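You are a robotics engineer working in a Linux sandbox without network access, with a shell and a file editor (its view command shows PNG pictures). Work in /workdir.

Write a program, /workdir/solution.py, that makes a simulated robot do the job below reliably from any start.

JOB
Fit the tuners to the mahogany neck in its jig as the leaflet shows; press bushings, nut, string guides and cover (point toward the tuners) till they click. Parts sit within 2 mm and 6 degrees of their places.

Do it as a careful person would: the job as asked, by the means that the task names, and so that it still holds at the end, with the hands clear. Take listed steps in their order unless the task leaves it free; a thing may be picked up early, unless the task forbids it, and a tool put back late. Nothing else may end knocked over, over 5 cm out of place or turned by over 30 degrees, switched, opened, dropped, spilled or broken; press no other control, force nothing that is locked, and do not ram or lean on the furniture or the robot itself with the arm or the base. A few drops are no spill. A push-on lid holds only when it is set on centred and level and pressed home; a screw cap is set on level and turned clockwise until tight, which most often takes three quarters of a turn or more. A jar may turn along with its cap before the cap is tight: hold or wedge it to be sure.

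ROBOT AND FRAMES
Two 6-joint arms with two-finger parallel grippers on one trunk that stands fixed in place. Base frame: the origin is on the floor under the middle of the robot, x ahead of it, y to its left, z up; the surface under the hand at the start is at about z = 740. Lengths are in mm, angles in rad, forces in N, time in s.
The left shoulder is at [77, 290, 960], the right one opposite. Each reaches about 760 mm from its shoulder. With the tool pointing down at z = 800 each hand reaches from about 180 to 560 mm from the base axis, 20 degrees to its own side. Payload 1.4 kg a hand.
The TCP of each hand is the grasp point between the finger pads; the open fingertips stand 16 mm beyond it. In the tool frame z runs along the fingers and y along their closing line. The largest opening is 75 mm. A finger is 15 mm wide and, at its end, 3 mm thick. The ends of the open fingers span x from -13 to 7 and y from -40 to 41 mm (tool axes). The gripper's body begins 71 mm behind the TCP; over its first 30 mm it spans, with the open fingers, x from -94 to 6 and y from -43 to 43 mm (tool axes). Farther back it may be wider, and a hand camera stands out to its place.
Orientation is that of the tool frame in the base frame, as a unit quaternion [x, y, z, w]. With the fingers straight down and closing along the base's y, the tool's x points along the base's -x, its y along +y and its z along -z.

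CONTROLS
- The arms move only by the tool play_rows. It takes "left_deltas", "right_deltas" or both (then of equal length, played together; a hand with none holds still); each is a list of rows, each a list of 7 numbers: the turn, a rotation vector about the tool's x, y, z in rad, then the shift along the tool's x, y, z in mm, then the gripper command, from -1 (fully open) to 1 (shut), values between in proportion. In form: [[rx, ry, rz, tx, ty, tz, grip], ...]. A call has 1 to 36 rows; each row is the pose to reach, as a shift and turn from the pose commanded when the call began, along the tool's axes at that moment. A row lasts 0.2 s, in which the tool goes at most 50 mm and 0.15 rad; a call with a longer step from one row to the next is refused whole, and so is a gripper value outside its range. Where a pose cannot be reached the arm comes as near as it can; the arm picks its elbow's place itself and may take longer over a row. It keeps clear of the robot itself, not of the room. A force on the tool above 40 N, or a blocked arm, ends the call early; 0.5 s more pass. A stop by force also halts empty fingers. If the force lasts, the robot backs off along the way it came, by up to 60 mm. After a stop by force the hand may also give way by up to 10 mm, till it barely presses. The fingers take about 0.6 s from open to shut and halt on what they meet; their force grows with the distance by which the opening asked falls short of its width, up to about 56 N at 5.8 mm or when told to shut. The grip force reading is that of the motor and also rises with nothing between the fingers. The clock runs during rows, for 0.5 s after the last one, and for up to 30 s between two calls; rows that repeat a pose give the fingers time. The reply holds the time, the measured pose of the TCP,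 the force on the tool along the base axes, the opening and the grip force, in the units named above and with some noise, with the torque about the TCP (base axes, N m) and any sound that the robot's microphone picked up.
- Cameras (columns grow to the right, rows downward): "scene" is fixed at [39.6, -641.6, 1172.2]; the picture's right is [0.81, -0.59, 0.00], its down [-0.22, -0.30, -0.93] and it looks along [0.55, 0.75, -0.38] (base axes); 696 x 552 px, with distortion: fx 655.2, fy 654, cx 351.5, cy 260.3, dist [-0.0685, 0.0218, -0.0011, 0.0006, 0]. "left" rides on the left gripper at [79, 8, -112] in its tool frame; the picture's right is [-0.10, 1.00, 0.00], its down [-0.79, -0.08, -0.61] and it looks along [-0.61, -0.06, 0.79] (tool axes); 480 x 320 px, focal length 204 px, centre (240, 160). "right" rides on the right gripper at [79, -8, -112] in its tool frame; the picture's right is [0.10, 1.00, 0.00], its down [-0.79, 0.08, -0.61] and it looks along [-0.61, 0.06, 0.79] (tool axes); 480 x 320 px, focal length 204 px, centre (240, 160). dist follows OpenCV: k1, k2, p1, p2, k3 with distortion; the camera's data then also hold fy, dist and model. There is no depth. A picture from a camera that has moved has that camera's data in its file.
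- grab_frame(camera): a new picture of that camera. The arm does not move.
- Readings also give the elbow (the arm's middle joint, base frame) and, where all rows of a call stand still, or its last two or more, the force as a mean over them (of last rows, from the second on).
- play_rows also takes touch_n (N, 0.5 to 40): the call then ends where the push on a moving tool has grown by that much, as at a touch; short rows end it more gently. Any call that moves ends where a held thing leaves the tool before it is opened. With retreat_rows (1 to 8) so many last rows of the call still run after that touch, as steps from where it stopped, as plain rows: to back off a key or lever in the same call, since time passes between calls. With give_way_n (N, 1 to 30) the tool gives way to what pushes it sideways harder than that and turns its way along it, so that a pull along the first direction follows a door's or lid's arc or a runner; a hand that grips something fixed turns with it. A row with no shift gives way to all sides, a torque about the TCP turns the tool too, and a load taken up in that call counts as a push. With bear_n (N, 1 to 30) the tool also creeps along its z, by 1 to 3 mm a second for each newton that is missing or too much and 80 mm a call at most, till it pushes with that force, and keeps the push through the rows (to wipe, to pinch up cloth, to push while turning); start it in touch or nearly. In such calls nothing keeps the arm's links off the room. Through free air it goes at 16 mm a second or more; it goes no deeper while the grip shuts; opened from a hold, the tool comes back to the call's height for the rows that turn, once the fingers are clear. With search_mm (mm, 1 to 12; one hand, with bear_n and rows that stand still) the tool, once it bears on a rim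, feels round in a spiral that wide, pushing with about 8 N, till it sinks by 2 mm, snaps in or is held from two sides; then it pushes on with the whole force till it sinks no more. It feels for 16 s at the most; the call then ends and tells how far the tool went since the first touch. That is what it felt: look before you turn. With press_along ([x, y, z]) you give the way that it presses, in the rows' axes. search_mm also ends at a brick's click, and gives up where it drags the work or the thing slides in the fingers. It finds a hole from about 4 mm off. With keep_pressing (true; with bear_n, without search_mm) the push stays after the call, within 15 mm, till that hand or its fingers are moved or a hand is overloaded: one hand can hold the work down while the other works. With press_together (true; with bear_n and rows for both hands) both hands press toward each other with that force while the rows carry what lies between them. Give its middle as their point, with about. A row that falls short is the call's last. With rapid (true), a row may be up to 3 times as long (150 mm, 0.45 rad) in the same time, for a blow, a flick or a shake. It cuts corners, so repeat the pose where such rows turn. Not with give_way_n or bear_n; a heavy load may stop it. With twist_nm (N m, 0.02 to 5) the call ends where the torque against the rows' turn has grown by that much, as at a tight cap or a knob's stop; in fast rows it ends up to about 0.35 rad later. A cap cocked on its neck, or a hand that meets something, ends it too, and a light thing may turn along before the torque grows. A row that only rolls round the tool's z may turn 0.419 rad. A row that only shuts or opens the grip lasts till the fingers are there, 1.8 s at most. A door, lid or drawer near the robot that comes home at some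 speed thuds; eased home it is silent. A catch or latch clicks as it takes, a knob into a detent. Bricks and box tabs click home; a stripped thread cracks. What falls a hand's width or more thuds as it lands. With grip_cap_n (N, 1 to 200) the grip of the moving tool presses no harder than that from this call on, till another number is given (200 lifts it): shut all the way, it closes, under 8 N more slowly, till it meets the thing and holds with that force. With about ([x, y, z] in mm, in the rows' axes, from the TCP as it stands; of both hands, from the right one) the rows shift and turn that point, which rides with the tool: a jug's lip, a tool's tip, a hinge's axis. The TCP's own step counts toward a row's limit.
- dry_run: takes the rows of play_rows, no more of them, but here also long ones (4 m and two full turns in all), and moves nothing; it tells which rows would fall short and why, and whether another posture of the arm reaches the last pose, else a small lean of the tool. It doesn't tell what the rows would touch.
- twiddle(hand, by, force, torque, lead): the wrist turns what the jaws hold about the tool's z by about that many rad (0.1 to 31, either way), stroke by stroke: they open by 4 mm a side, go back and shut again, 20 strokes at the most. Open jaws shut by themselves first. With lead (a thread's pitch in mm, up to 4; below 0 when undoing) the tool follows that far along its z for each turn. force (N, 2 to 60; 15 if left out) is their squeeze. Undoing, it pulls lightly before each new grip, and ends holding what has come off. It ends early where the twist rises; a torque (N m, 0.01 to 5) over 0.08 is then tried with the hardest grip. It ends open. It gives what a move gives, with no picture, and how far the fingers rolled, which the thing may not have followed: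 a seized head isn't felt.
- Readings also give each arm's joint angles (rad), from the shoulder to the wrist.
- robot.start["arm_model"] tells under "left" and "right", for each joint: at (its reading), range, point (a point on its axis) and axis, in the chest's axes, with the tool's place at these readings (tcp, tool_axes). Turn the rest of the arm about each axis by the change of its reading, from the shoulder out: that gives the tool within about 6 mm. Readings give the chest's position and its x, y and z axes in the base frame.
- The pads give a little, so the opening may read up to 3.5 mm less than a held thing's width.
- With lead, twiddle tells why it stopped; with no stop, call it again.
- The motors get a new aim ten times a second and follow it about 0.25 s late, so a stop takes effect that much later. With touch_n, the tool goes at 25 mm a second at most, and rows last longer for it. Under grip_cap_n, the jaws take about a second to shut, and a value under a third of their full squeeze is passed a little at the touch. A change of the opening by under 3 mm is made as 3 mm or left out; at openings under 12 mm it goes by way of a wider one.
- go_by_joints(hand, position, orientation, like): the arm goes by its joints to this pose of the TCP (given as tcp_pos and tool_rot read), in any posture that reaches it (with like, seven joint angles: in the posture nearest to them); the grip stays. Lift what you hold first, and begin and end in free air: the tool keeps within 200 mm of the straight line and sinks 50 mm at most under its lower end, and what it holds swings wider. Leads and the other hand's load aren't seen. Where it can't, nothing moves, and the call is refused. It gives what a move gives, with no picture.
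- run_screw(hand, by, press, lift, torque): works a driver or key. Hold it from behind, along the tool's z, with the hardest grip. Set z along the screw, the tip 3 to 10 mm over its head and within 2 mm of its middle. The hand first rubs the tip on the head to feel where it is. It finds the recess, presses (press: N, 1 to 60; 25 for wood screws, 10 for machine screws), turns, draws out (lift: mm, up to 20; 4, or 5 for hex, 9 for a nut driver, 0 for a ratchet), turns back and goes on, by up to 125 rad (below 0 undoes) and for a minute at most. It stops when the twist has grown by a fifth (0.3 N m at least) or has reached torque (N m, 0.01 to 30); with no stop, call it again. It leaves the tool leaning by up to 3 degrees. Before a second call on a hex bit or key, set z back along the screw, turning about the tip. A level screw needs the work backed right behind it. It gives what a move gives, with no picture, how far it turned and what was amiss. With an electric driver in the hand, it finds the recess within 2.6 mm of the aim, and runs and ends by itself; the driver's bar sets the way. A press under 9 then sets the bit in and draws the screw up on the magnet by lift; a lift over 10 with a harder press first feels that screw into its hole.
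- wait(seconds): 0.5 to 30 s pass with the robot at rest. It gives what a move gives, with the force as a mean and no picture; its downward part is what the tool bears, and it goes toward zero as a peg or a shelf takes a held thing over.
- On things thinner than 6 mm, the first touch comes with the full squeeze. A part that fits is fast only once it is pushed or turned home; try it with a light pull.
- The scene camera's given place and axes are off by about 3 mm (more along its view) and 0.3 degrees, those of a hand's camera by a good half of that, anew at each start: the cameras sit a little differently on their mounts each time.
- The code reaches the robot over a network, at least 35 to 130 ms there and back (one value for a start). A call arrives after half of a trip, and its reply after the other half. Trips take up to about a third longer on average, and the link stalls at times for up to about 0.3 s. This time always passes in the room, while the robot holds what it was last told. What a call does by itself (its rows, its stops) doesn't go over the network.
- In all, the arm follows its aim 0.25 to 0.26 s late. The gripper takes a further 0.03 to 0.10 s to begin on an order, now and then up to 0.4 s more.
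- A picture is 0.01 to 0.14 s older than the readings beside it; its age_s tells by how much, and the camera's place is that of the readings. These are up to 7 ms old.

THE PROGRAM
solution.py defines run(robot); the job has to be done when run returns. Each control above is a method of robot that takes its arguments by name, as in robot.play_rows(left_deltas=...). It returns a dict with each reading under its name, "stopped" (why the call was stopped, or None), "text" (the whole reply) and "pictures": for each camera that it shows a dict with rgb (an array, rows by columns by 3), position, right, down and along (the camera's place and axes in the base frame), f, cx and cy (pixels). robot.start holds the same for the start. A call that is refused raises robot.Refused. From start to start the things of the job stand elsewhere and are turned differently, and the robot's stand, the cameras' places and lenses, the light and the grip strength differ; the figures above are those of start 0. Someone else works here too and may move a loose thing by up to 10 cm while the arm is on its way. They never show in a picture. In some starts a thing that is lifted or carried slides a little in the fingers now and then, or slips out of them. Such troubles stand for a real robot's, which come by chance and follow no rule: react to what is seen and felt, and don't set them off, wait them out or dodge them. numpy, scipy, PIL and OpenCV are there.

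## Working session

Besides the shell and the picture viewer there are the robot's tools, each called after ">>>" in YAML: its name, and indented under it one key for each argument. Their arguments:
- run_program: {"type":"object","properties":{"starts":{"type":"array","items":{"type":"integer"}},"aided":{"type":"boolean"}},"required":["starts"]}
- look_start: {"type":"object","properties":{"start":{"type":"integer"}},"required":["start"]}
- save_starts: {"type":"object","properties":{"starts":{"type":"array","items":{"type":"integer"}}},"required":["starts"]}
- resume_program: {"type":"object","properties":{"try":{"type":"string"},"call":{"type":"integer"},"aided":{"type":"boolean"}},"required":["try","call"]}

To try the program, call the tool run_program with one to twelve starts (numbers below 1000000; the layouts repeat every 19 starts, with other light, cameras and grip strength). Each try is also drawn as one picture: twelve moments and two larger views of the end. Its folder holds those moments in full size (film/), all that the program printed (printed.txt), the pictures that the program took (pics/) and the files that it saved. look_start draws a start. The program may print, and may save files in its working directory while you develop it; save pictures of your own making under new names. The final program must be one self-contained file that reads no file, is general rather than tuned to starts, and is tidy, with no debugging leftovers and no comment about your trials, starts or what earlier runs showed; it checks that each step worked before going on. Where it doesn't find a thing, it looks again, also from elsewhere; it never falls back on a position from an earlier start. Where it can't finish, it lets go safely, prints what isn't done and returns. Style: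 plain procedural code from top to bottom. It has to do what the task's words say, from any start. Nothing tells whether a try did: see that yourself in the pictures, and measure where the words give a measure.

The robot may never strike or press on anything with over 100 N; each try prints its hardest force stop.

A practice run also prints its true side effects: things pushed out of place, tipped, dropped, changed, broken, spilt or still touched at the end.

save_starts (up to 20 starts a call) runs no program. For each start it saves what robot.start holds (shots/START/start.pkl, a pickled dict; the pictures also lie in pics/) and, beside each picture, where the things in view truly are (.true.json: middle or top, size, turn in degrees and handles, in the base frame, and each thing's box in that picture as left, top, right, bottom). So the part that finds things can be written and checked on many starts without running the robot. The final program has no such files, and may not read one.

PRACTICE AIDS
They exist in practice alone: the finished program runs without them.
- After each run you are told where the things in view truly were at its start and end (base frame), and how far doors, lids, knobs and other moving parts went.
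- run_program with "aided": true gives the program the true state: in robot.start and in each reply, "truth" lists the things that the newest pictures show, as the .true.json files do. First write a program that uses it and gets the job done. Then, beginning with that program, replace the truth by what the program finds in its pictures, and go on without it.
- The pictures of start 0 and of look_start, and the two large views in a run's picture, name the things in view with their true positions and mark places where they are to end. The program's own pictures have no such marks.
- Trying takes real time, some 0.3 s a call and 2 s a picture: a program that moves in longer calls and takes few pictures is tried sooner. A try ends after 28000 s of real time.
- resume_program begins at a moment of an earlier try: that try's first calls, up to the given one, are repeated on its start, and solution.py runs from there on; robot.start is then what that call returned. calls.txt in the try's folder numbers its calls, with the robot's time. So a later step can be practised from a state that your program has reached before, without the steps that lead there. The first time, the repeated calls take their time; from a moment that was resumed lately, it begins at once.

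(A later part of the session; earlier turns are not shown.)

```bash
cd /workdir && sed -n 1076,1590p solution.py
```

```text
STIFFNESS = np.array([80, 80, 80, 10, 10, 10]) * 1e3  # of the joints, in N mm a rad
PRELOAD = 5.0  # the force with which the tool stays on a part between two pushes
MOST_STRAIN = 0.183  # in rad; an arm whose big joints are wound up farther counts as blocked
WINDUP_LIMITS = np.array([0.015, 0.015, 0.015, 0.04, 0.04, 0.04])
TRUNK = np.array([(0, 0, 829), (148, 425, 27)])  # the middle and the half sizes of the shelf, in the base frame
# Balls that enclose the gripper: centre, radius, and the share of the opening by which each moves outward.
GRIPPER_BALLS = np.array([(87, 0, -126, 25, 0), (-21, 11, -71, 45, 0), (-52, 0, -150, 42, 0), (-101, 29, -50, 5, 0),
                          (0, 0, 3, 21, 0.5), (-15, -8, -35, 41, 0.5), (-82, 13, -67, 26, 0.5),
                          (6, 9, -17, 17, 0.5), (6, 14, -29, 17, 0.5), (6, 19, -41, 17, 0.5), (6, 23, -55, 17, 0.5)])
PARKED = {"left": pose(pointing_down(0.6), (250, 500, 930)), "right": pose(pointing_down(-0.6), (250, -520, 930))}


def other(hand):
    return HANDS[hand == "left"]


def reach_cost(hand, tools):
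    """How awkward these tool poses are for the arm; infinite where it can't take them."""
    angles = joint_angles(hand, shifted(tools, S.origin))
    offsets = S.state[ARM_STATE[hand]][:6]
    room = np.minimum(angles - offsets - LOWER, UPPER - angles + offsets).min(-1)
    stretch = 5 * np.maximum(1.55 - angles[..., 2], 0) ** 2 + 60 * np.maximum(0.65 - angles[..., 2], 0)
    return np.where((room > 0.06) & (angles[..., 2] > 0.45), stretch + 12 * np.maximum(0.3 - room, 0) ** 2, np.inf)


def body_cost(hand, tools, openings=25.0, margin=0.0):
    """A penalty for poses that, by the arm's readings, bring the gripper near the shelf in front of the robot's shoulders."""
    centres = GRIPPER_BALLS[:, :3] + np.reshape(openings, (-1, 1, 1)) * GRIPPER_BALLS[:, 4:] * Y
    points = apply(shifted(tools, S.origin), np.concatenate([centres, centres * [1, -1, 1]], 1))
    near = points[..., 0].min(-1) < TRUNK[1, 0] + 80
    if near.any():
        probe = pose(pointing_down(), tools[near][:, :3, 3].mean(0))
        points = points + (reading_for(hand, probe) - shifted(probe, S.origin))[:3] @ [0, 0, -70, 1]
    beyond = abs(points - TRUNK[0]) - TRUNK[1]
    room = (length(np.maximum(beyond, 0)) + np.minimum(beyond.max(-1), 0) - np.tile(GRIPPER_BALLS[:, 3], 2)).min(-1) - margin
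    return np.where(room > 0, (np.maximum(17 - room, 0) / 6) ** 2, np.inf)


def with_lag(hand, reading, angles, lag):
    """The command that lies ahead of a reading by these joint angles, and by those that bear the load."""
    axes, points, frame = joint_axes(hand, angles)
    strain = np.cross(axes, reading[:3, 3] - points)[:, 2] * S.arm[hand].load / STIFFNESS
    return joint_axes(hand, angles + lag + strain)[2] @ inverse(frame) @ reading


def relax(hand):
    """Takes the arm's command to be just what it reads."""
    arm = S.arm[hand]
    arm.lag, arm.windup, arm.command = np.zeros(6), np.zeros(6), arm.reading


def command_of(hand):
    """The command that rows have to start from, so that it can't creep far ahead of a tool that is held back."""
    arm = S.arm[hand]
    expected = with_lag(hand, arm.reading, arm.angles, arm.lag + arm.windup)
    if arm.load or arm.command is None:
        arm.command = expected
    surplus = twist_between(expected, arm.command)
    return twisted(expected, surplus * (1 - 9 / max(length(surplus * [100, 100, 100, 1, 1, 1]), 9)))


def rows_for(hand, start, commands):
    steps = inverse(start) @ np.array(commands)
    turns = turn_of(steps)
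    for before, vector in zip(turns, turns[1:]):
        if length(vector - before) > np.pi:
            vector -= 2 * np.pi * unit(vector)
    return np.c_[turns, steps[:, :3, 3], np.full(len(steps), S.arm[hand].grip)].tolist()


def play(hand, rows, **options):
    """Plays rows, and notices when a part leaves the fingers."""
    steps = np.vstack([np.r_[np.zeros(6), rows[0][6]], rows])
    splits = np.maximum(length(np.diff(steps[:, :3], axis=0)) / 0.14, length(np.diff(steps[:, 3:6], axis=0)) / 45).astype(int) + 1
    rows = np.vstack([np.linspace(before, row, count + 1)[1:] for before, row, count in zip(steps, steps[1:], splits)])[:36]
    reply = call("play_rows", **{hand + "_deltas": rows.tolist()}, **options)
    take_readings(reply)
    if S.arm[hand].angles[2] < 0.9:  # a stretched arm goes on swinging for a while
        take_readings(call("wait", seconds=1.0))
    if reply["stopped"]:
        relax(hand)
    elif "out of reach" in reply["text"] or S.arm[hand].command is None:
        S.arm[hand].command = None
    else:
        S.arm[hand].command = S.arm[hand].command @ pose(turn(rows[-1, :3]), rows[-1, 3:6])
    for each in HANDS:
        check_grip(each)
    return reply


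def falls_short(hand, rows):
    return "fall short" in call("dry_run", **{hand + "_deltas": rows})["text"]


def check_grip(hand):
    arm = S.arm[hand]
    if arm.held and not max(arm.held.width - 4.5, 2.5) < arm.width < arm.held.width + 2.5:
        kind, arm.held, arm.load = arm.held.kind, None, 0.0
        S.missed_at = None if kind == "neck" else tool_pose(hand)[:3, 3]
        raise Setback(f"the {kind} isn't in the fingers as it should be")


def friction_band(angles):
    """How far each joint trails its command while it turns; the shoulder's friction grows with its load."""
    spread = UPPER_ARM * np.sin(angles[1]) + FOREARM * np.sin(angles[1] + angles[2] - ELBOW_BEND)
    return np.array([0.004, 0.004 + 2.4e-5 * spread, 0.0085, 0.0065, 0.006, 0.005])


def follow(hand, readings, **options):
    """Leads the arm through these readings, allowing for the friction in its joints.

    arm.lag tells where each joint's command stands in the band within which the joint sticks,
    and arm.windup how far it has gone beyond that while the tool was held up.
    """
    arm = S.arm[hand]
    path = joint_angles(hand, np.array([arm.reading, *readings]))
    path = np.where(np.isnan(path), arm.angles, path)
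    start, commands = command_of(hand), []
    for reading, before, angles in zip(readings, path, path[1:]):
        pull = np.clip(abs(angles - before) / 0.001 - 0.3, 0, 1)
        arm.lag = arm.lag + pull * (np.sign(angles - before) * friction_band(angles) - arm.lag)
        commands.append(with_lag(hand, reading, angles, arm.lag))
    arm.windup = np.zeros(6)
    return play(hand, rows_for(hand, start, commands), **options)


def jacobian(hand, point):
    """The twist about a point of the tool that each joint makes."""
    arm = S.arm[hand]
    axes, points, _ = joint_axes(hand, arm.angles)
    lever = (arm.reading @ np.r_[point, 1])[:3] - points
    return np.c_[axes, np.cross(axes, lever)].T


def nudge(hand, tool, point, stiffness, pace=3.0):
    """A small move that brings a point of the tool to its place, at the cost of a slight turn.

    Turning a joint backward is unsure, so joints that would have to are left out where others can do the job.
    """
    arm, now = S.arm[hand], tool_pose(hand)
    miss = twist_between(now @ pose(position=point), tool @ pose(position=point))
    weights = np.r_[stiffness, 1, 1, 1]
    slopes, band = jacobian(hand, point) * weights[:, None], friction_band(arm.angles)
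    best = (np.inf, None)
    for used in np.ndindex((2,) * 6):
        active = slopes * used
        step = np.linalg.solve(active.T @ active + 400 * np.eye(6), active.T @ (weights * miss))
        doubt = (0.14 * abs(np.sign(step) * band - arm.lag) + 0.0003) * used
        cost = np.sum((weights * miss - active @ step) ** 2) + np.sum((slopes * doubt) ** 2) + 400 * step @ step
        best = min(best, (cost, step), key=lambda option: option[0])
    step, start, angles = best[1], arm.reading, arm.angles
    edge = np.where(step != 0, np.sign(step) * band, arm.lag)
    lag = arm.lag + 0.8 * (edge - arm.lag)
    count, kept = int(length(miss[3:]) / pace) + 1, np.clip(arm.windup, -WINDUP_LIMITS, WINDUP_LIMITS) * (miss[5] < 0.5)
    commands = [with_lag(hand, start, angles, lag + kept + step * (k + 1) / count) for k in range(count)]
    reply = play(hand, rows_for(hand, command_of(hand), commands))
    moved = arm.angles - angles
    if not reply["stopped"]:
        ahead = lag + step - moved
        arm.lag = np.where((moved * step > 0) & (abs(moved) > 0.0015), edge, np.clip(ahead, -band, band))
        held_up = slopes[5] @ (moved - step) > min(1.0, -0.6 * miss[5]) and miss[5] < -0.5
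        arm.windup = (kept + ahead - arm.lag) * held_up
    return reply


def press(hand, point, peaks):
    """Pushes straight down through a point of the tool and eases off again, harder each time, until something clicks.

    Each joint is wound up by just the torque that it has to bear, so that the soft wrist doesn't fold.
    """
    arm = S.arm[hand]
    start, angles, strain = arm.reading, arm.angles, -jacobian(hand, point)[5] / STIFFNESS
    command = command_of(hand)
    peaks = np.unique(np.minimum(peaks, MOST_STRAIN / abs(strain[:3]).max()))
    swells = [PRELOAD + (peak - PRELOAD) * np.sin(np.linspace(0, np.pi, 30)) for peak in peaks]
    for forces in [np.linspace(0, PRELOAD, 8), *swells]:
        commands = [with_lag(hand, start, angles, arm.lag + force * strain) for force in forces]
        rows = rows_for(hand, command, commands)
        if falls_short(hand, rows):
            break
        stopped = play(hand, rows)["stopped"]
        command = arm.reading if stopped else commands[-1]
        if S.clicks > 0 or stopped:
            break
    play(hand, rows_for(hand, command, straight(command, start, 10)))
    arm.lag, arm.windup = np.zeros(6), np.zeros(6)


def bear(hand, load):
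    """Winds the joints up to carry this weight."""
    arm = S.arm[hand]
    before = with_lag(hand, arm.reading, arm.angles, arm.lag)
    arm.load, arm.command = load, None
    play(hand, rows_for(hand, before, straight(before, with_lag(hand, arm.reading, arm.angles, arm.lag), 3)))


def straight(start, end, pace):
    twist = twist_between(start, end)
    count = int(max(length(twist[3:]) / pace, length(twist[:3]) / min(0.1, pace / 100))) + 1
    return [twisted(start, twist * k / count) for k in range(1, count + 1)]


def glide(hand, tool, pace=20.0, **options):
    """Moves the tool straight to a pose, at so many mm a row."""
    readings = straight(S.arm[hand].reading, reading_for(hand, tool), pace)
    for first in range(0, len(readings), 36):
        reply = follow(hand, readings[first:first + 36], **options)
        if reply["stopped"]:
            break
    return reply


def miss_of(hand, tool, point=12 * Z):
    """How far a point of the tool is from where it would be in this pose."""
    return (tool @ np.r_[point, 1] - tool_pose(hand) @ np.r_[point, 1])[:3]


def settle(hand, tool, across, along, tries, point=12 * Z, pace=3.0, lever=0.0):
    """Nudges the tool until its point is so near its place, sideways and in height; a swing counts as at this lever."""
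    def is_near():
        miss = miss_of(hand, tool, point)
        return np.hypot(length(miss[:2]), lever * twist_between(tool_pose(hand), tool)[2]) < across and abs(miss[2]) < along

    for _ in range(tries):
        if is_near() or nudge(hand, tool, point, [70, 70, max(70, 2 * lever)], pace)["stopped"]:
            break
    return is_near()


def clear_height():
    """The height at which the tool, with what it holds, passes over all that is on the bench."""
    kinds = [arm.held.kind for arm in S.arm.values() if arm.held]
    return 895.0 if "neck" in kinds else 838.0 if kinds and not kinds[0].endswith("tuner") else 850.0


def rise(hand):
    """Lifts the tool, drawing it toward the shoulder where the arm is too short."""
    tool = tool_pose(hand)
    if tool[2, 3] < clear_height() - 8:
        glide(hand, above(hand, tool, clear_height()))


def above(hand, tool, height):
    """The nearest pose at this height over a tool pose that the arm can take, clear of the robot's body."""
    inward = unit((np.array([60, 300 * SIDE[hand], 0]) - S.origin - tool[:3, 3]) * [1, 1, 0])
    lifted = shifted(tool, Z * max(height - tool[2, 3], 0))
    changes = np.array([(lean, back, 0) for back in (0, 10, 25, 50) for lean in (0, 0.1, 0.2, 0.35)] + [(0, 0, ahead) for ahead in (15, 30, 50)])
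    options = np.array([twisted(lifted, np.r_[np.cross(Z, inward) * lean, inward * back + ahead * X]) for lean, back, ahead in changes])
    ways = np.array([[twisted(tool, share * twist_between(tool, option)) for share in (0.25, 0.5, 0.75, 1)] for option in options])
    crowding = np.minimum(body_cost(hand, ways, S.arm[hand].width), 30).mean(1)
    return options[np.argmin(np.minimum(reach_cost(hand, options), 50) + 0.5 * crowding + changes @ [3, 0.08, 0.02])]


def sweep(hand, tool, pace=30.0):
    """Swings the arm through free air by its joints, never lower than on a straight line."""
    arm, goal = S.arm[hand], reading_for(hand, tool)
    start, end = arm.angles, joint_angles(hand, goal)
    if np.isnan(end).any():
        raise Setback(f"a place is out of the {hand} arm's reach")
    shares = np.linspace(0, 1, 41)
    path = np.array([joint_axes(hand, start + share * (end - start))[2] for share in shares])
    misfit = twist_between(path[0], arm.reading), twist_between(path[-1], goal)
    path = np.array([twisted(step, (1 - share) * misfit[0] + share * misfit[1]) for step, share in zip(path, shares)])
    path[:, 2, 3] = np.maximum(path[:, 2, 3], np.linspace(path[0, 2, 3], path[-1, 2, 3], 41))
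    effort = np.maximum(length(np.diff(path[:, :3, 3], axis=0)) / pace, length(turn_of(inverse(path[:-1]) @ path[1:])) / (pace / 260))
    effort = np.r_[0, np.cumsum(np.maximum(effort, abs(end - start).max() / 40 / 0.12) + 1e-9)]
    count = int(effort[-1]) + 1
    places = np.interp(np.arange(1, count + 1) * effort[-1] / count, effort, np.arange(41))
    readings = [twisted(path[k], (place - k) * twist_between(path[k], path[k + 1]))
                for place, k in zip(places, np.minimum(places.astype(int), 39))]
    for first in range(0, count, 24):
        if follow(hand, readings[first:first + 24])["stopped"]:
            raise Setback(f"the {hand} arm was stopped on its way")
    arm.command = None


def park(hand):
    if length(S.arm[hand].reading[:3, 3] - PARKED[hand][:3, 3]) > 60 and not S.arm[hand].held:
        rise(hand)
        sweep(hand, shifted(PARKED[hand], -S.origin))


def travel(hand, tool, slack=15.0):
    """Takes the tool up, across and down to within so much of a pose, with the other arm out of the way."""
    park(other(hand))
    S.active = hand
    rise(hand)
    sweep(hand, above(hand, tool, clear_height()))
    for _ in range(2):
        if length(miss_of(hand, tool)) > 5 and glide(hand, tool)["stopped"]:
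            raise Setback(f"the {hand} hand was stopped")
    if length(miss_of(hand, tool)) > slack:
        raise Setback(f"the {hand} hand didn't get to its place")


def can_reach(hand, tools):
    """Asks the robot whether the arm gets through these poses without meeting the robot's body, and notes if it doesn't."""
    arm, top = S.arm[hand], above(hand, tools[0], clear_height())
    readings = [reading_for(hand, tool) for tool in (top, *straight(top, tools[0], 25), *tools[1:])]
    end = joint_angles(hand, readings[0])
    if not np.isnan(end).any():
        park(other(hand))
        way = np.array([joint_axes(hand, angles)[2] for angles in np.linspace(arm.angles, end, 6)[1:-1]])
        way[:, 2, 3] = np.maximum(way[:, 2, 3], np.linspace(arm.reading[2, 3], readings[0][2, 3], 6)[1:-1])
        if not falls_short(hand, rows_for(hand, command_of(hand), [*way, *readings])):
            return True
    arm.refused.append((tools[-1], arm.width))
    return False


def set_fingers(hand, width, **options):
    """Opens or shuts the fingers to a width; 0 shuts them with force."""
    S.arm[hand].grip = float(np.clip(1 - width / 37.5, -1, 1))
    return play(hand, [[0, 0, 0, 0, 0, 0, S.arm[hand].grip]] * 2, **options)


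def viewpoint(hand, target, distance, yaw=None, steepness=18 * DEG):
    """A tool pose from which the camera sees the target from this far, well ahead of the fingers."""
    outward = target + S.origin - [60, 300 * SIDE[hand], 0]
    wanted = np.arctan2(outward[1], outward[0]) if yaw is None else yaw
    options, costs = [], []
    for swing in np.arange(-90, 91, 15) * DEG:
        for pitch in np.arange(-20, 41, 10) * DEG:
            rotation = pointing_down(wanted + swing, pitch)
            sight = rotation @ [-np.sin(steepness), 0, np.cos(steepness)]
            options.append(pose(rotation, target - distance * sight - rotation @ S.arm[hand].mount[:3, 3]))
            costs.append(abs(swing) + 2 * abs(pitch))
    options = np.array(options)
    options[:, 2, 3] = np.maximum(options[:, 2, 3], 825)
    nearness = np.maximum(170 - (options @ S.arm[hand].mount)[:, 0, 3] - S.origin[0], 0) / 20
    costs = costs + reach_cost(hand, options) + body_cost(hand, options, S.arm[hand].width, 10) + nearness
    return options[np.argmin(costs)], np.min(costs)


# ---------------------------------------------------------------- getting to know the bench

def view_of(hand, target, distance, **options):
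    tool, cost = viewpoint(hand, np.array(target, float), distance, **options)
    if np.isinf(cost):
        raise Setback(f"the {hand} camera can't get there")
    travel(hand, tool, np.inf)
    return look(hand)


def nest_sides_found(view):
    """How many of the nest's sides lie in the picture just where they should."""
    marks = outline_marks("jig", "nest", rectangle(*SLABS["nest"][1:]), 4)
    found = match_marks(view, view.camera, marks[:, :3], marks[:, 3:6], marks, np.full(len(marks), 3.5))[1]
    return sum(np.mean(found[marks[:, 3:6] @ way > 0.9]) > 0.35 for way in (X, Y, -X, -Y))


def find_nest(hand, first):
    """Looks for the nest, centres the camera on it and ties the arm to the bench."""
    for guess in ((0, 0), (0, 0), (-100, -100), (-100, 100), (100, 100), (100, -100)):
        target = np.r_[guess, 762.0]
        for _ in range(4):
            travel(hand, viewpoint(hand, target, 290, steepness=15 * DEG)[0], np.inf)
            view = snap(hand)
            middle = nest_in(view)
            if middle is None or length(middle[:2] - target[:2]) < 35:
                break
            target[:2] = middle[:2]
        if middle is None:
            continue
        if first:
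            S.origin = S.origin + middle
            view.camera = shifted(view.camera, -middle)
        saved = S.state.copy(), S.spread.copy(), dict(S.body)
        if nest_sides_found(anchor(view)) == 4 and view.matches > max(100 - 20 * S.setbacks, 50):
            return view
        S.state, S.spread, S.body = saved
    raise Setback("the nest wasn't found")


def measure_fingers(hand):
    """Sees the fingers against the bench at three openings."""
    shots = []
    for width in (75, 45, 20):
        set_fingers(hand, width)
        shots.append((snap(hand), S.arm[hand].width))
    fit_fingers(hand, shots)


SURVEY = {"right": [(0, -110), (-130, -150), (-130, -270), (0, -260), (130, -270), (130, -140), (120, 20), (-130, -30)],
          "left": [(130, 130), (130, 300), (110, 460), (0, 480), (-130, 450), (-130, 330), (-130, 210), (-130, 90)]}
BENCH_AREAS = (((TABLE_FRONT, 80), (-90, 540)), ((TABLE_FRONT, 210), (-350, -90)))
NECK_WOODS = (((0.67, -0.05, -0.25), (0.08, 0.1, 0.6)), ((0.37, 0.1, -0.7), (0.06, 0.06, 0.45)))  # tones, and how far they vary


def neck_pattern():
    """Points on and round the neck, and how each counts for mahogany, for rosewood and for a bright spot."""
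    rows = [(x, y, HEAD_TOP, 0, 0, -3) for x, y in POSTS]
    rows += [(0, y, FINGERBOARD_TOP, 0, 0, 3) for y in (187.5, 245.3, 297, 343, 452.5, 481.3, 506.5)]
    for side in (1, -1):
        for gap, sign in ((-12, 0.5), (-4, 1), (4, -0.7), (12, -0.4)):
            rows += [(side * (x + gap), y, HEAD_TOP, sign, 0, 0) for x, y in HEAD_SIDE[1:]]
            rows += [(side * 12, -68 - gap, HEAD_TOP, sign, 0, 0)]
            rows += [(side * (neck_half_width(y) + gap), y, FINGERBOARD_TOP, 0, sign, 0) for y in np.linspace(115, 535, 12)]
            rows += [(side * 12, y, FINGERBOARD_TOP, 0, sign, 0) for y in (NUT_EDGE - gap, NECK_END + gap)]
    return np.array(rows)


def neck_signs(view):
    """Where a picture shows mahogany, rosewood and bright spots, with a blank margin round it."""
    tone = cv2.GaussianBlur(view.tone, (0, 0), 1.2)
    woods = [np.exp(-np.sum(((tone - mean) / spread) ** 2, -1) / 2) - 0.25 for mean, spread in NECK_WOODS]
    spots = np.clip(3 * (tone[..., 2] - cv2.GaussianBlur(tone[..., 2], (0, 0), 6)), -1, 1)
    return np.pad(np.dstack([*woods, spots]) * (view.mask == 0)[..., None], ((20, 20), (20, 20), (0, 0))).astype(np.float32)


def neck_scores(frames, views, signs):
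    """How well the neck's pattern fits the signs in the views, for each of these poses."""
    pattern = neck_pattern()
    places, scores = apply(frames, pattern[:, :3]).astype(np.float32), 0
    for view, sign in zip(views, signs):
        pixels, depth = project(view.camera, places)
        facing = np.clip(2 * np.einsum("nij,nj->ni", unit(view.camera[:3, 3] - places), frames[:, :3, 2]) - 0.2, 0, 1) * (depth > 20)
        scores = scores + np.einsum("nij,ij,ni->n", sample(sign, pixels + 20), pattern[:, 3:], facing)
    return scores


def find_neck(views, centre, shifts, turns, roll=0.0):
    """Finds the neck within so much of a centre and a roll: many guesses are improved, and ever fewer kept."""
    signs, chance = [neck_signs(view) for view in views], np.random.default_rng(S.setbacks)
    limits = np.r_[turns, shifts]
    guesses = (np.c_[chance.triangular(-1, 0, 1, (16000, 3)), chance.uniform(-1, 1, (16000, 3))] * limits)[:, None]
    for blur, kept in zip((9, 8, 7, 6, 5, 4, 4, 3, 3, 2, 2, 2, 1.5, 1.5, 1, 1), np.geomspace(300, 2, 16).astype(int)):
        changes = guesses.reshape(-1, 6)
        frames = pose(turn(changes[:, :3] + roll * Y), centre + changes[:, 3:]) @ pose(position=-NECK_BALANCE * Y)
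        blurred = [cv2.GaussianBlur(sign, (0, 0), blur) for sign in signs]
        score = np.concatenate([neck_scores(batch, views, blurred) for batch in np.array_split(frames, 16)])
        scores = score.reshape(len(guesses), -1)
        best = guesses[np.arange(len(guesses)), scores.argmax(1)][np.argsort(-scores.max(1))[:kept]]
        steps = chance.normal(size=(kept, 4000 // kept, 6)) * blur * [0.002, 0.03, 0.003, 0.7, 2, 1]
        steps *= chance.uniform(0, 1, steps.shape) ** 2 * (np.arange(4000 // kept) > 0)[:, None]
        guesses = np.clip(best[:, None] + 2 * steps, -limits, limits)
    expect_body("neck", frames[score.argmax()], np.minimum([0.005, 0.03, 0.006, 1.5, 1.5, 1.5], limits), NECK_BALANCE * Y)


def survey():
    """Ties both arms to the bench, and finds the neck and the loose parts."""
    S.parts, S.cradle, S.neck_known, views = [], None, False, []
    forget()
    expect_bench()
    for hand in ("right", "left"):
        views.append(find_nest(hand, hand == "right"))
        measure_fingers(hand)
        views += [view_of(hand, (x, y, 750), 210) for x, y in SURVEY[hand]]
    centre_origin()
    views = [view for view in views if view.matches > 40]
    find_neck(views, (135, 250, 764), (60, 60, 1), (0.002, 0.005, 0.1))
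    S.cradle, S.neck_known, S.marks = S.body["neck"], True, np.vstack([bench_marks(), neck_marks()])
    map_ground()
    for area in BENCH_AREAS:
        S.parts += find_parts(views, area, S.parts)


def overview(targets, distance, widest=9.0):
    """Pictures of these places on the bench, each by the hand that gets there most easily."""
    costs = [{hand: viewpoint(hand, np.r_[target, 750.0], distance)[1] + 0.004 * length(target + S.origin[:2] - [200, 300 * SIDE[hand]])
              for hand in HANDS} for target in targets]
    views = []
    for hand in sorted(HANDS, key=lambda each: each != S.active):
        for target, cost in zip(targets, costs):
            tool = viewpoint(hand, np.r_[target, 750.0], distance)[0]
            if hand == min(cost, key=cost.get) and cost[hand] < np.inf and can_reach(hand, [tool]):
                travel(hand, tool, np.inf)
                views.append(look(hand, widest))
    return views


def views_behind(views, area, count):
    """These views, and up to so many more of the places in an area that they leave hidden."""
    map_obstacles()
    spots = np.array([(x, y, 0.0) for x in np.arange(*area[0], 4) for y in np.arange(*area[1], 4)])
    spots[:, 2], fresh = ground_at(spots) + 6, views
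    for _ in range(count):
        for view in fresh:
            pixels, depth = project(view.camera, spots)
            line = spots + np.multiply.outer(np.arange(2, 60, 3), unit(view.camera[:3, 3] - spots))
            spots = spots[(depth > 300) | (sample(view.mask, pixels, cv2.INTER_NEAREST) > 0) | np.any(ground_at(line) > line[..., 2], 0)]
        if len(spots) < 6:
            break
        company = np.array([np.sum(length(spots - spot) < 30) for spot in spots])
        spot = spots[np.argmax(np.minimum(company, 30) - length(spots[:, :2] - np.mean(area, 1)) / 12)]
        spots, fresh = spots[length(spots - spot) > 20], close_views(spot, 35, 1)
        views = views + fresh
    return views


def recount(views, area):
    """Strikes off the loose parts that have left an area, and adds those that are new in it."""
    map_ground()
    for part in [part for part in S.parts if not part.fitted and not part.lodged]:
        showing = views_on(views, middle_of(part))
        if showing and lies_within(part, area):
            seen = refit(part.kind, showing, part.frame, np.diag([0.01, 0.01, 0.02, 1, 1, 0.1]))
            if seen.colour < 0.1:
                S.parts.remove(part)
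    found = find_parts(views, area, [part for part in S.parts if not is_doubtful(part)])
    S.parts = [part for part in S.parts if not (is_doubtful(part) and any(overlap(each, part) for each in found))] + found


def search_round(spot):
    """Looks round the place where a part went missing."""
    x, y = np.clip(spot[:2], [-90, -280], [110, 480])
    corners = [(x + i * 55, y + j * 55) for i, j in ((-1, -1), (1, -1), (1, 1), (-1, 1))]
    views = views_behind(overview(np.array(corners), 210), ((x - 70, x + 70), (y - 70, y + 70)), 2)
    recount(views, np.c_[np.minimum(spot[:2], (x, y)) - 130, np.maximum(spot[:2], (x, y)) + 130])


def search_bench():
    """Lists the loose parts anew, from other places each time."""
    S.searches += 1
    targets = np.array(SURVEY["right"] + SURVEY["left"] + [(0, 0), (0, 160), (0, 320), (210, -130), (210, -290)]) + 45 * np.sin(S.searches * np.array([2.1, 1.3]))
```

```bash
cd /workdir && sed -n 1591,2060p solution.py
```

```text
    views = views_behind(overview(targets, 190), ((-170, 170), (-280, 480)), 4 + 2 * S.searches)
    S.parts = [part for part in S.parts if part.fitted or part.lodged]
    recount(views, ((TABLE_FRONT, 310), (-440, 620)))


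# ---------------------------------------------------------------- choosing grips

def gripper_points():
    """Points on the lower part of a finger (y from its inner face), on its upper part, and on the body."""
    def finger(levels, spacing):
        rows = []
        for z in levels:
            low, high, thick = (np.interp(-z, -FINGER_SECTIONS[:, 0], FINGER_SECTIONS[:, k]) for k in (1, 2, 3))
            across = np.linspace(low, high, int((high - low) / spacing) + 2)
            rows += [(x, y, z) for x in across for y in ((0, thick) if x in (low, high) or z == 16 else (thick,))]
        return np.array(rows)

    body = [(x, y, z) for x in (-94, 20) for y in (-43, -21, 0, 21, 43) for z in (-71, -101, -190)]
    body += [(79 + x, y, -112 + z) for x, z in ((15, 13), (-13, 15), (18, -18)) for y in (-24, -8, 8, 24)]
    return finger((16, 13, 10, 6, 2, -2, -6), 4), finger((-11, -18, -25, -33, -42, -51, -60), 14), np.array(body)


LOWER_FINGER, UPPER_FINGER, BODY_POINTS = gripper_points()
PAD_RIM = np.array([*((x, 0, 16) for x in np.linspace(-5, 6, 7)), *((6, 0, z) for z in (14.5, 13, 11, 9)),
                    *((-5 - 0.75 * up, 0, 16 - up) for up in (1.2, 2.4, 4, 6))])
OPENING = 7.0  # by this much the fingers stand wider than a part as they come and go


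def grip_choices(kind, holds, makeshifts):
    """Tool poses in a part's frame. A hold is (its centre, the fingers' closing lines, its width, depths in the pads).

    A makeshift hold only serves to move the part to a better spot.
    """
    tools, widths, costs, rough = [], [], [], []
    for number, (centre, lines, width, depths) in enumerate(holds + makeshifts):
        spots = np.array([(x, 0, 16 - depth) for x in (-2.5, 0.5, 3.3) for depth in depths] + [(x, 0, 16 - depths[0]) for x in (-4.2, 4.8)])
        inside = np.minimum(16 - spots[:, 2], np.minimum(6 - spots[:, 0], 0.8 * (spots[:, 0] + 5) + 0.6 * (16 - spots[:, 2])))
        for line in lines:
            for pitch in np.arange(-180, 180, 6) * DEG:
                rotation = turn(line) @ pointing_down(0, pitch)
                frames = pose(rotation, centre - spots @ rotation.T)
                x, y, z = np.moveaxis(apply(inverse(frames), S.shapes[kind].skin[:, :3]), -1, 0)
                fouled = (abs(y) > width / 2 + 0.3) & (abs(y) < width / 2 + 11 + 0.2 * (16 - z)) & (z < 17.5) & (x < 7.5) & (x > -6.5 - 0.8 * (16 - z))
                clear = ~fouled.any(1)
                tools += list(frames[clear])
                widths += [width] * clear.sum()
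                rough += [number >= len(holds)] * clear.sum()
                costs += list(0.33 * np.maximum(4.2 - inside[clear], 0) ** 2 + 0.02 * abs(spots[clear, 0] - 0.5))
    tools, widths, rough = np.array(tools), np.array(widths), np.array(rough)
    return Record(tools=tools, widths=widths, costs=costs + 3 * rough, rough=rough, righting=righting_costs(kind, tools, widths + OPENING))


def righting_costs(kind, tools, openings):
    """For each grip, the cost of standing the part upright on the table with it."""
    up, slack = S.shapes[kind].rests[0]
    if up[2] < 1:
        return np.inf
    return np.min([table_cost(rested(kind, turn(tools[:, :3, 1] * share * slack * DEG), TABLE * Z) @ tools, openings) + 2.5 * share**2
                   for share in (-1, -0.5, 0, 0.5, 1)], 0)


def part_grips():
    around = np.outer(np.arange(0, 360, 15) * DEG, Z)
    along_x, along_y, along_z = around[6::12], around[::12], np.outer([-90 * DEG, 90 * DEG], X)
    post = [((0, 0, 27), around, 5.8, (7,))]
    holds = {"far tuner": post, "near tuner": post,
             "bushing": [((0, 0, 6.9), around, 14.1, (1.3, 2.2, 3, 3.8, 5)), ((0, 0, 1.8), around, 9.1, (1.4, 2.0, 2.5))],
             "guide": [((0, 0, 14.1), around, 11.0, (2.2, 3, 3.8, 5, 7)), ((0, 0, 7.4), around, 7.0, (1.4, 2.2, 3.2))],
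             "nut": [*(((0, 0, z), along_x, 43.0, (1.2, 1.8, 2.6, 3.6, 5)) for z in (0.8, 2, 4.75, 7.5, 8.7)),
                     *(((0, 0, z), along_y, 4.5, (1.4, 2.2, 3)) for z in (1.2, 8.9)), ((0, 0, 4.75), along_z, 9.5, (1.0, 1.6))],
             "cover": [((0, -0.7, 7.5), along_y, 36.1, (1, 2.2, 3, 3.8)), ((0, 7.3, 7.5), along_x, 20.8, (1, 2.2, 3, 3.8)),
                       ((0, -4.7, 7.5), along_x, 18.0, (1, 2.2, 3)), ((0, 0, 2.2), along_y, 21.3, (1.4, 2.2, 3))]}
    post_end = [((0, 0, 33), around, 5.8, (4,))]
    makeshifts = {"far tuner": post_end, "near tuner": post_end,
                  "cover": [((0.32 * skew, -0.8, 7.5), np.outer([-skew, 180 - skew], Z) * DEG, 37.2, (1.6, 3, 4.5)) for skew in (-15, -8, 8, 15)]}
    return {kind: grip_choices(kind, holds[kind], makeshifts.get(kind, [])) for kind in holds}


def map_obstacles(*ignored):
    """Heights of the bench and of all parts but these, widened a little and a lot."""
    map_ground()
    heights = S.ground.copy()
    for part in S.parts:
        if part not in ignored:
            points = apply(part.frame, S.shapes[part.kind].skin[:, :3])
            cells = np.clip((points[:, :2] - MAP_CORNER + 0.5).astype(int), 0, np.subtract(MAP_SIZE, 1))
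            np.maximum.at(heights, tuple(cells.T), points[:, 2])
    x, y = np.arange(MAP_SIZE[0]) + MAP_CORNER[0], np.arange(MAP_SIZE[1]) + MAP_CORNER[1]
    leaflet = TABLE + np.outer(np.clip(2.4 * (x - 205), 0, 300), y > -105)
    heights = np.maximum(heights, leaflet).astype(np.float32)
    S.obstacles = [cv2.dilate(heights, cv2.getStructuringElement(cv2.MORPH_ELLIPSE, (size, size))) for size in (3, 7, 13)]


def clash_cost(tools, openings, obstacles=None, stroke=OPENING):
    """How close the gripper comes to things in these poses, as it shuts by a stroke; infinite where it would touch them."""
    def gap(points, heights):
        world = apply(tools.astype(np.float32), points.astype(np.float32))
        return (world[..., 2] - ground_at(world, heights)).min(-1)

    def both(finger):
        points = finger + np.reshape(openings, (-1, 1, 1)) * Y / 2
        return np.concatenate([points, points * [1, -1, 1]], 1)

    tight, wide, wider = obstacles or S.obstacles
    tips, near = gap(both(np.vstack([LOWER_FINGER, PAD_RIM - stroke * Y / 2])), tight), gap(both(LOWER_FINGER), wide)
    rest = np.minimum(gap(both(UPPER_FINGER), wider), gap(BODY_POINTS, wider) - 3)
    cost = 0.5 * np.maximum(1.8 - tips, 0) ** 2 + np.clip(0.5 - near, 0, 2) + 0.04 * np.maximum(8 - rest, 0) ** 2
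    return np.where((tips > 0.3) & (rest > 1.5), cost, np.inf)


def tilt_cost(tools):
    """A penalty for tool poses that lean; infinite where they lean too far."""
    lean, roll = np.arccos(np.clip(-tools[:, 2, 2], -1, 1)), abs(tools[:, 2, 1])
    return np.where((lean < 61 * DEG) & (roll < 0.72), 2.2 * lean**2 + 3 * roll**2, np.inf)


def pose_cost(hand, tools, openings, stroke=OPENING):
    """How poorly these tool poses suit the arm and the room round them."""
    costs, openings = tilt_cost(tools), np.broadcast_to(openings, len(tools))
    chosen = np.nonzero(costs < np.inf)[0]
    down = tools[chosen]
    costs[chosen] += reach_cost(hand, down) + 0.3 * np.minimum(reach_cost(hand, shifted(down, 30 * Z)), 10)
    costs[chosen] += np.maximum(*(body_cost(hand, shifted(down, lift * Z), openings[chosen]) for lift in (-3, 20)))
    chosen = np.nonzero(costs < np.inf)[0]
    costs[chosen] += clash_cost(tools[chosen], openings[chosen], stroke=stroke)
    for refused, width in S.arm[hand].refused:
        apart = length((tools[chosen] - refused)[:, :3] / [0.7, 0.7, 0.7, 70])
        costs[chosen] += 6 * np.exp(-np.sum(apart**2, 1)) * (openings[chosen] > width - 12)
    return costs


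def fitting_cost(hand, tools, openings):
    """How poorly these tool poses suit the fitting of a part, on which the camera should look well down."""
    dip = np.arcsin(-tools[:, 2, :3] @ unit(12 * Z - S.arm[hand].mount[:3, 3]))
    return pose_cost(hand, tools, openings) + (np.maximum(30 - dip / DEG, 0) / 14) ** 2 + (np.maximum(15 - dip / DEG, 0) / 4.5) ** 2


def table_cost(tools, openings):
    """How poorly these tool poses would do over a bare table."""
    costs = tilt_cost(tools)
    chosen = np.nonzero(costs < np.inf)[0]
    costs[chosen] += clash_cost(tools[chosen], openings[chosen], [np.broadcast_to(TABLE, MAP_SIZE)] * 3)
    return costs


def handiest(tools, openings, costs, count):
    """Those of these tool poses that do best over a bare table, no two of them turned alike."""
    costs = costs + table_cost(tools, openings)
    ranked = np.argsort(costs)[:np.sum(costs < np.inf)]
    first = np.unique(np.round(tools[ranked, :3, :3].reshape(-1, 9) * 12) + 0.0, axis=0, return_index=True)[1]
    return ranked[np.sort(first)[:count]]


def upright_spin(frame):
    """The same pose of a round part, spun so that its y axis is level."""
    level = np.cross(Z, frame[:3, 2])
    level = unit(level) if length(level) > 1e-4 else Y
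    return pose(np.c_[np.cross(level, frame[:3, 2]), level, frame[:3, 2]], frame[:3, 3])


def spun(frame, angles):
    return frame @ pose(turn(np.outer(angles, Z)))


def equal_goals(kind, goal):
    """The poses that are as good as the goal, by the part's symmetry."""
    count = S.shapes[kind].spins or 24
    return spun(goal, np.arange(count) * 2 * np.pi / count)


def unspun(tools):
    """The same grips on a round part, spun so that the fingers close along its y axis."""
    return pose(turn(np.outer(np.arctan2(tools[:, 0, 1], tools[:, 1, 1]), Z))) @ tools


def finishing_costs(hand, kind, goal):
    """For each grip, the least cost of bringing the part to the goal with it."""
    grips = S.grips[kind]
    tools = grips.tools if S.shapes[kind].spins else unspun(grips.tools)
    _, first, back = np.unique(np.round(tools.reshape(-1, 16), 2) + 0.0, axis=0, return_index=True, return_inverse=True)
    costs = np.min([fitting_cost(hand, frame @ tools[first], grips.widths[first] + OPENING) for frame in equal_goals(kind, goal)], 0)
    return np.where(grips.rough, np.inf, costs[back])


def pick_costs(hand, part):
    grips = S.grips[part.kind]
    tools = part.frame @ grips.tools
    costs = pose_cost(hand, tools, grips.widths + OPENING) + grips.costs
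    costs += np.clip(2.5 - shelf_gap(middle_of(part), (tools @ S.arm[hand].mount)[:, :3, 3]) / 5, 0, 8)
    for tried_hand, tried in part.failed:
        costs += (tried_hand == hand) * 4 * np.exp(-(length(tools[:, :3, :3] - tried[:3, :3]).sum(1) / 0.9) ** 2)
    return costs


def free_spots(kind, hands, near, count=5):
    """Level, empty places on the bench that suit both of these hands."""
    def is_even(radius):
        disc = cv2.getStructuringElement(cv2.MORPH_ELLIPSE, (2 * int(radius) + 1,) * 2)
        return ground_at(grid, cv2.dilate(S.obstacles[0], disc) - cv2.erode(S.ground, disc)) < 0.5

    radius = S.shapes[kind].radius - 6 * kind.endswith("tuner")
    grid = np.array([(x, y, 0.0) for x in range(int(TABLE_FRONT + radius) + 25, 170, 4) for y in range(-300, 420, 12)])
    grid[:, 2] = ground_at(grid)
    usable = is_even(radius + 2) & (grid[:, 2] < 755) & (grid[:, 0] + S.origin[0] > 240)
    spots, cramped = grid[usable], sum(~is_even(radius + more)[usable] for more in (6, 10, 14))
    crowding = np.maximum(ground_at(spots, cv2.dilate(S.obstacles[0], np.ones((91, 91)))) - spots[:, 2] - 10, 0)
    costs = crowding / 20 + 0.6 * cramped + length(spots[:, :2] - near[:2]) / 250 + 0.7 * (spots[:, 2] > TABLE + 1)
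    for hand in hands:
        outward = np.arctan2(*(spots + S.origin - [60, 300 * SIDE[hand], 0])[:, 1::-1].T)
        options = [pose(turn(np.outer(outward, Z)) @ pointing_down(0, pitch), spots + 25 * Z) for pitch in (0, 0.3, 0.6)]
        costs = costs + np.min([reach_cost(hand, tools) + body_cost(hand, tools) + 1.2 * k for k, tools in enumerate(options)], 0)
    chosen = []
    while len(chosen) < count and costs.min(initial=np.inf) < np.inf:
        chosen.append(spots[costs.argmin()])
        costs[length((spots - chosen[-1]) / [45, 130, 100]) < 1] = np.inf
    return chosen


def rested(kind, rotations, spot):
    """Poses of a part with these orientations that just touch level ground at a spot."""
    model = S.shapes[kind]
    positions = spot - rotations @ np.array(model.weight, float)
    positions[:, 2] = spot[2] - (rotations[:, 2] @ model.hull.T).min(1)
    return pose(rotations, positions)


def releases(kind, rest, slack, tools, openings, grip_costs):
    """Ways to let a part go within so many degrees of a resting attitude, as (tool poses, which grips, costs)."""
    which = np.arange(len(tools))
    if not S.shapes[kind].spins:
        tools, which = np.vstack([unspun(tools), pose(turn(np.pi * Z)) @ unspun(tools)]), np.tile(which, 2)
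    shares = np.repeat(np.linspace(-1, 1, 9), len(tools))
    tools, which = np.tile(tools, (9, 1, 1)), np.tile(which, 9)
    rotations = turn(tools[:, :3, 1] @ rest.T * shares[:, None] * slack * DEG) @ rest
    placed, costs = rested(kind, rotations, TABLE * Z) @ tools, grip_costs[which] + 2.5 * shares**2
    chosen = handiest(placed, openings[which], costs, 40)
    return placed[chosen], which[chosen], costs[chosen]


def onward_costs(kind, rest, places, finishing):
    """For a part at rest in each of these places, the least cost of taking it to its goal, or of standing it up first."""
    grips, costs = S.grips[kind], np.full(len(places), 22 + 3 * np.arccos(rest[2, 2]))
    tools, openings = rested(kind, rest[None], TABLE * Z) @ grips.tools, grips.widths + OPENING
    for hand in HANDS:
        extra = np.minimum(finishing[hand], 8 + grips.righting) + grips.costs
        for k in handiest(tools, openings, extra, 40):
            costs = np.minimum(costs, extra[k] + pose_cost(hand, places @ tools[k], openings[k]))
    return costs


def staging(hand, kind, tools, openings, grip_costs, goal, finishing):
    """The best way to set a part down for a fresh grip, as (which of these grips, the tool's pose, the cost)."""
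    best = (None, None, np.inf)
    finisher = min(HANDS, key=lambda each: finishing[each].min())
    spots = np.reshape(free_spots(kind, {hand, finisher}, goal[:3, 3]), (-1, 1, 3))
    places = pose(turn(np.outer(np.arange(24) * 15 * DEG, Z)), spots - TABLE * Z).reshape(-1, 4, 4)
    for up, slack in S.shapes[kind].rests if len(places) else []:
        rest = with_up(np.array(up, float))
        options = releases(kind, rest, slack, tools, openings, grip_costs)
        later = onward_costs(kind, rest, places, finishing) if len(options[0]) else None
        for placed, which, cost in zip(*options):
            costs = cost + later + pose_cost(hand, places @ placed, openings[which])
            if costs.min() < best[2]:
                best = (which, places[costs.argmin()] @ placed, costs.min())
    return best


def plan_move(part, goal, detour):
    """Chooses the hand and the grip that bring a part to its goal, or else, at the cost of a detour, a step nearer to it."""
    grips, plans = S.grips[part.kind], []
    costs = {hand: pick_costs(hand, part) for hand in HANDS}
    finishing = {hand: finishing_costs(hand, part.kind, goal) for hand in HANDS}
    for hand in HANDS:
        total = costs[hand] + finishing[hand]
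        plans.append((total.min(), hand, total.argmin(), True))
    for hand in HANDS if min(plans)[0] > detour + 2 else []:
        chosen = np.nonzero(costs[hand] < min(costs[hand].min() + 8, min(plans)[0] - detour))[0]
        if len(chosen):
            which, _, cost = staging(hand, part.kind, grips.tools[chosen], grips.widths[chosen] + OPENING, costs[hand][chosen], goal, finishing)
            if cost < np.inf:
                plans.append((cost + detour, hand, chosen[which], False))
    cost, hand, index, direct = min(plans)
    return Record(hand=hand, grip=grips.tools[index], width=grips.widths[index], direct=direct, cost=cost)


def pressing_poses(top, pitches):
    """Tool poses with the fingertips' flat ends or their lowest edge on a point, and where that point is in the tool."""
    yaws, pitches = np.array([(yaw, pitch) for yaw in range(0, 360, 10) for pitch in pitches]).T * DEG
    rotations = np.array([pointing_down(yaw, pitch) for yaw, pitch in zip(yaws, pitches)])
    tips = np.outer(0.5 + 5.3 * np.sign(pitches), X) + 16.3 * Z
    return pose(rotations, top - np.einsum("nij,nj->ni", rotations, tips)), tips


def plan_drag(part, run_up, shortest):
    """Chooses how to drag a part to where the fingers have more room, as (cost, hand, tool, its touching point, way).

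    With a run-up the fingertips start behind the part's top, so as to hook it.
    """
    def awkwardness(way):
        there = new_part(part.kind, shifted(part.frame, way))
        x, y, _ = hub + way + S.origin
        remoteness = max(215 - x, np.hypot(x - 60, abs(y) - 300) - 600, 0)
        return min(40, *(pick_costs(hand, there).min() for hand in HANDS)) + remoteness / 4

    model, plans = S.shapes[part.kind], [(np.inf, None, None, None, None)]
    skin, hub = apply(part.frame, model.skin[:, :3]), apply(part.frame, np.array([model.weight], float))[0]
    tools, tips = pressing_poses(skin[np.argmax(skin[:, 2] - 0.3 * length(skin[:, :2] - hub[:2]))], (-25, -15, 0, 15, 25, 35, 48, 58))
    heading = np.arange(0, 360, 30) * DEG + turn_of(S.body["strip"])[2]
    for way in (turn(np.outer(heading, Z))[:, None, :, 0] * np.unique(np.maximum([8, 15, 25, 40, 70], shortest))[:, None]).reshape(-1, 3):
        course, start = np.outer([0.15, 0.3, 0.5, 0.75, 1], way), -run_up * unit(way)
        if resting_lift(model, shifted(part.frame, course)).max() < 2 and hub[0] + way[0] > TABLE_FRONT + 20 and -330 < hub[1] + way[1] < 540:
            later = (awkwardness(0.7 * way) + awkwardness(way)) / 2 + length(way) / 15
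            for hand in HANDS:
                costs = later + 2 * np.mean([pose_cost(hand, shifted(tools, shift), 0, 0) for shift in (start, way / 2, way)], 0)
                plans.append((costs.min(), hand, shifted(tools[costs.argmin()], start), tips[costs.argmin()], way))
    return min(plans, key=lambda plan: plan[0])


# ---------------------------------------------------------------- looking closely

def landmarks_in(cameras):
    """Roughly how many landmarks each of these cameras would have near by in its picture."""
    frames = np.array([S.body[name] for name in BODY_STATE])[S.marks[::6, 16].astype(int)]
    local = apply(inverse(cameras), apply(frames, S.marks[::6, None, :3])[:, 0])
    x, y, depth = np.moveaxis(local, -1, 0)
    return np.sum((abs(x) < 1.1 * depth) & (y > -0.75 * depth) & (y < 0.2 * depth) & (depth < 300), 1)


def close_views(spot, radius, count=2, earlier=()):
    """Looks at a spot from near by, each time from another side; gives these views along with the earlier ones."""
    def likeness(sight):
        return 3 * np.exp(-(length(sights - sight) / 0.55) ** 2)

    choices = np.array([(yaw, pitch, roll, distance) for yaw in range(-160, 161, 20) for pitch in (-40, -25, -10, 8, 22, 34, 46)
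                        for roll in (0, -40, 40) for distance in (115, 135, 160, 190, 230) if distance > 3.5 * radius])
    yaws, pitches, rolls, distances = choices.T * [[DEG], [DEG], [DEG], [1]]
    rotations = np.array([pointing_down(*angles) for angles in zip(yaws, pitches, rolls)])
    sights = rotations @ [-np.sin(0.24), 0, np.cos(0.24)]
    line = spot - sights[:, None] * np.arange(12, 90, 3.0)[:, None]
    common = (4 * np.any(ground_at(line) > line[..., 2] - 3, 1) + np.clip((radius + 14 - shelf_gap(spot, spot - 999 * sights)) / 2, 0, 20)
              + distances / 50 + 2 * abs(pitches - 0.4) + 3 * abs(rolls) + 10 * np.maximum(sights[:, 2] + 0.65, 0))
    common += sum(likeness(unit(spot - view.camera[:3, 3])) for view in earlier)
    tools, costs = {}, {}
    for hand in HANDS:
        tools[hand] = pose(rotations, spot - sights * distances[:, None] - rotations @ S.arm[hand].mount[:3, 3])
        costs[hand] = common + 0.4 * reach_cost(hand, tools[hand])
        chosen, width = costs[hand] < np.inf, S.arm[hand].width
        near = tools[hand][chosen]
        costs[hand][chosen] += (body_cost(hand, near, width, 10) + clash_cost(shifted(near, -14 * Z), width)
                                + 3 * np.exp(-landmarks_in(near @ S.arm[hand].mount) / 10))
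    views = []
    for _ in range(count + 3):
        hand = min(HANDS, key=lambda each: costs[each].min() - 1.0 * (each == S.active))
        k = costs[hand].argmin()
        if len(views) == count or costs[hand][k] == np.inf:
            break
        for each in HANDS:
            costs[each] += likeness(sights[k])
        costs[hand][k] = np.inf
        if can_reach(hand, [tools[hand][k]]):
            travel(hand, tools[hand][k], np.inf)
            views.append(look(hand))
    if not views:
        raise Setback("no camera gets near")
    return [*earlier, *views]


def inspect(part):
    """Replaces a loose part by what close views show there; gives the nearest such part, or None."""
    map_obstacles()
    model, spot = S.shapes[part.kind], middle_of(part)
    part.tries += 1
    area = [(spot[k] - model.radius - 10, spot[k] + model.radius + 10) for k in (0, 1)]
    views = []
    for _ in range(1 if is_doubtful(part) and part.tries == 1 else 2):
        views = close_views(apply(part.frame, model.hull).mean(0), model.radius, 2, views)
        S.parts = [each for each in S.parts if each is not part and not (is_doubtful(each) and lies_within(each, area))]
        found = [each for each in find_parts(views, area, S.parts) if each.colour + 4 * each.edges > 1.5 - 0.06 * S.setbacks]
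        if any(each.kind == "guide" or not is_doubtful(each) for each in found):
            break
    S.parts += found
    seen = min(found, key=lambda each: length(middle_of(each) - spot) + 15 * (each.kind != part.kind), default=None)
    if seen:
        seen.tries, seen.failed = part.tries, part.failed
        if seen.kind == "nut":
            find_nut_top(seen, views)
        if not S.shapes[seen.kind].spins:
            seen.frame = upright_spin(seen.frame)
    return seen


def find_loose(kind, near):
    """Inspects the parts that look like this kind until one proves to be so, and searches the bench when none is left."""
    def rank(part):
        glint = is_doubtful(part) and any(each.fitted and distance_to(each, middle_of(part)) < 25 for each in S.parts)
        return (length(middle_of(part) - near) + 300 * part.tries + 500 * is_doubtful(part) + 2000 * (part.kind != kind)
                + 3000 * glint - 1e4 * part.lodged)

    searched = False
    for _ in range(20):
        alike = [part for part in S.parts if not part.fitted and S.shapes[part.kind].colour == S.shapes[kind].colour
                 and (part.kind == kind or not (part.tries or part.lodged))]
        if not alike and searched:
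            break
        if not alike:
            search_bench()
            searched = True
            continue
        part = min(alike, key=rank)
        seen = part if part.lodged else inspect(part)
        if seen and seen.kind == kind:
            return seen
        if not seen and part.kind == kind and rank(part) < 3000:
            search_round(middle_of(part))
    raise Setback(f"no loose {kind} is in sight")


def refit(kind, views, frame, modes, steps=np.zeros((0, 6))):
    """Fits a part near an expected pose, starting from that pose and from these twists of it.

    The modes are the twists by which the pose may be off.
    """
    model = S.shapes[kind]
    prior, hub = inverse(modes.T @ modes), apply(frame, np.array([model.weight], float))[0]
    twists = np.vstack([np.zeros(6), steps])
    frames = refine(model, views, np.array([twisted(frame, twist, hub) for twist in twists]), prior, twists, False, (2.0, 1.4, 1.0, 0.8))
    score, colour, edges = appraise(model, views, frames)
    k = np.argmax(score - 0.012 * abs(score.max()) * np.sqrt(np.sum(twists @ prior * twists, 1)))
    return Record(kind=kind, frame=frames[k], score=score[k], colour=colour[k], edges=edges[k])


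def star(*sizes):
    """Twists of these sizes along each of the six axes, either way."""
    steps = np.vstack([np.diag(size) for size in sizes])
    return np.vstack([steps, -steps])[np.tile(steps.any(1), 2)]


def is_there(seen):
    return seen.colour + 2 * seen.edges > 0.45 and seen.edges > 0.12 and seen.colour > -0.15


def measure(kind, goal, rise, count):
    """How a part sits that should be at a goal, or up to so far above it; None if it isn't to be seen there."""
    model = S.shapes[kind]
    map_obstacles()
    views = close_views(apply(goal, model.hull).mean(0), model.radius, count)
    steps = np.vstack([star([0.2, 0.2, 0, 1.5, 1.5, 0]) + np.r_[np.zeros(5), lift] for lift in np.arange(0, rise + 1, 3)])
    seen = refit(kind, views, goal, np.diag([0.1, 0.1, 0.1, 2, 2, 3]), steps)
    return seen.frame if is_there(seen) and seen.edges > 0.21 and seen.colour + 2 * seen.edges > 0.85 else None


def slot_signs(frame, view):
    """How much darker a nut in this pose is where its string slots would be than between them; negative if no darker."""
    sight = unit(apply(inverse(frame), view.camera[None, :3, 3])[0] - [0, 0, 9.5])
    bands = [(np.linspace((0, -1.7, 9.5), (0, 1.7, 9.5), 8), sight[2]),
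             (np.linspace((0, 2.25, 8.1), (0, 2.25, 9.9), 8) * [1, np.sign(sight[1]), 1], abs(sight[1]))]
    places = np.linspace(-1, 1, 5)[:, None, None] + np.arange(-17.5, 18, 3.5)[:, None] + np.linspace(-0.6, 0.6, 5)
    signs = 0.0
    for band, facing in bands:
        pixels = project(view.camera, (band + places[..., None, None] * X) @ frame[:3, :3].T + frame[:3, 3])[0]
        if facing > 0.2 and not sample(view.mask, pixels, cv2.INTER_NEAREST).any():
            light = sample(view.rgb.mean(2), pixels, cv2.INTER_CUBIC)
            light = light.mean(3).min(2) / light.max()
            signs += facing * (np.mean(light[:, 1::2] - (light[:, :-1:2] + light[:, 2::2]) / 2, 1).max() - 0.05)
    return signs


def find_nut_top(nut, views):
    """Settles which long edge of the nut is its top, with more views if these leave it in doubt."""
    flipped = nut.frame @ pose(turn(np.pi * X), 9.5 * Z)
```

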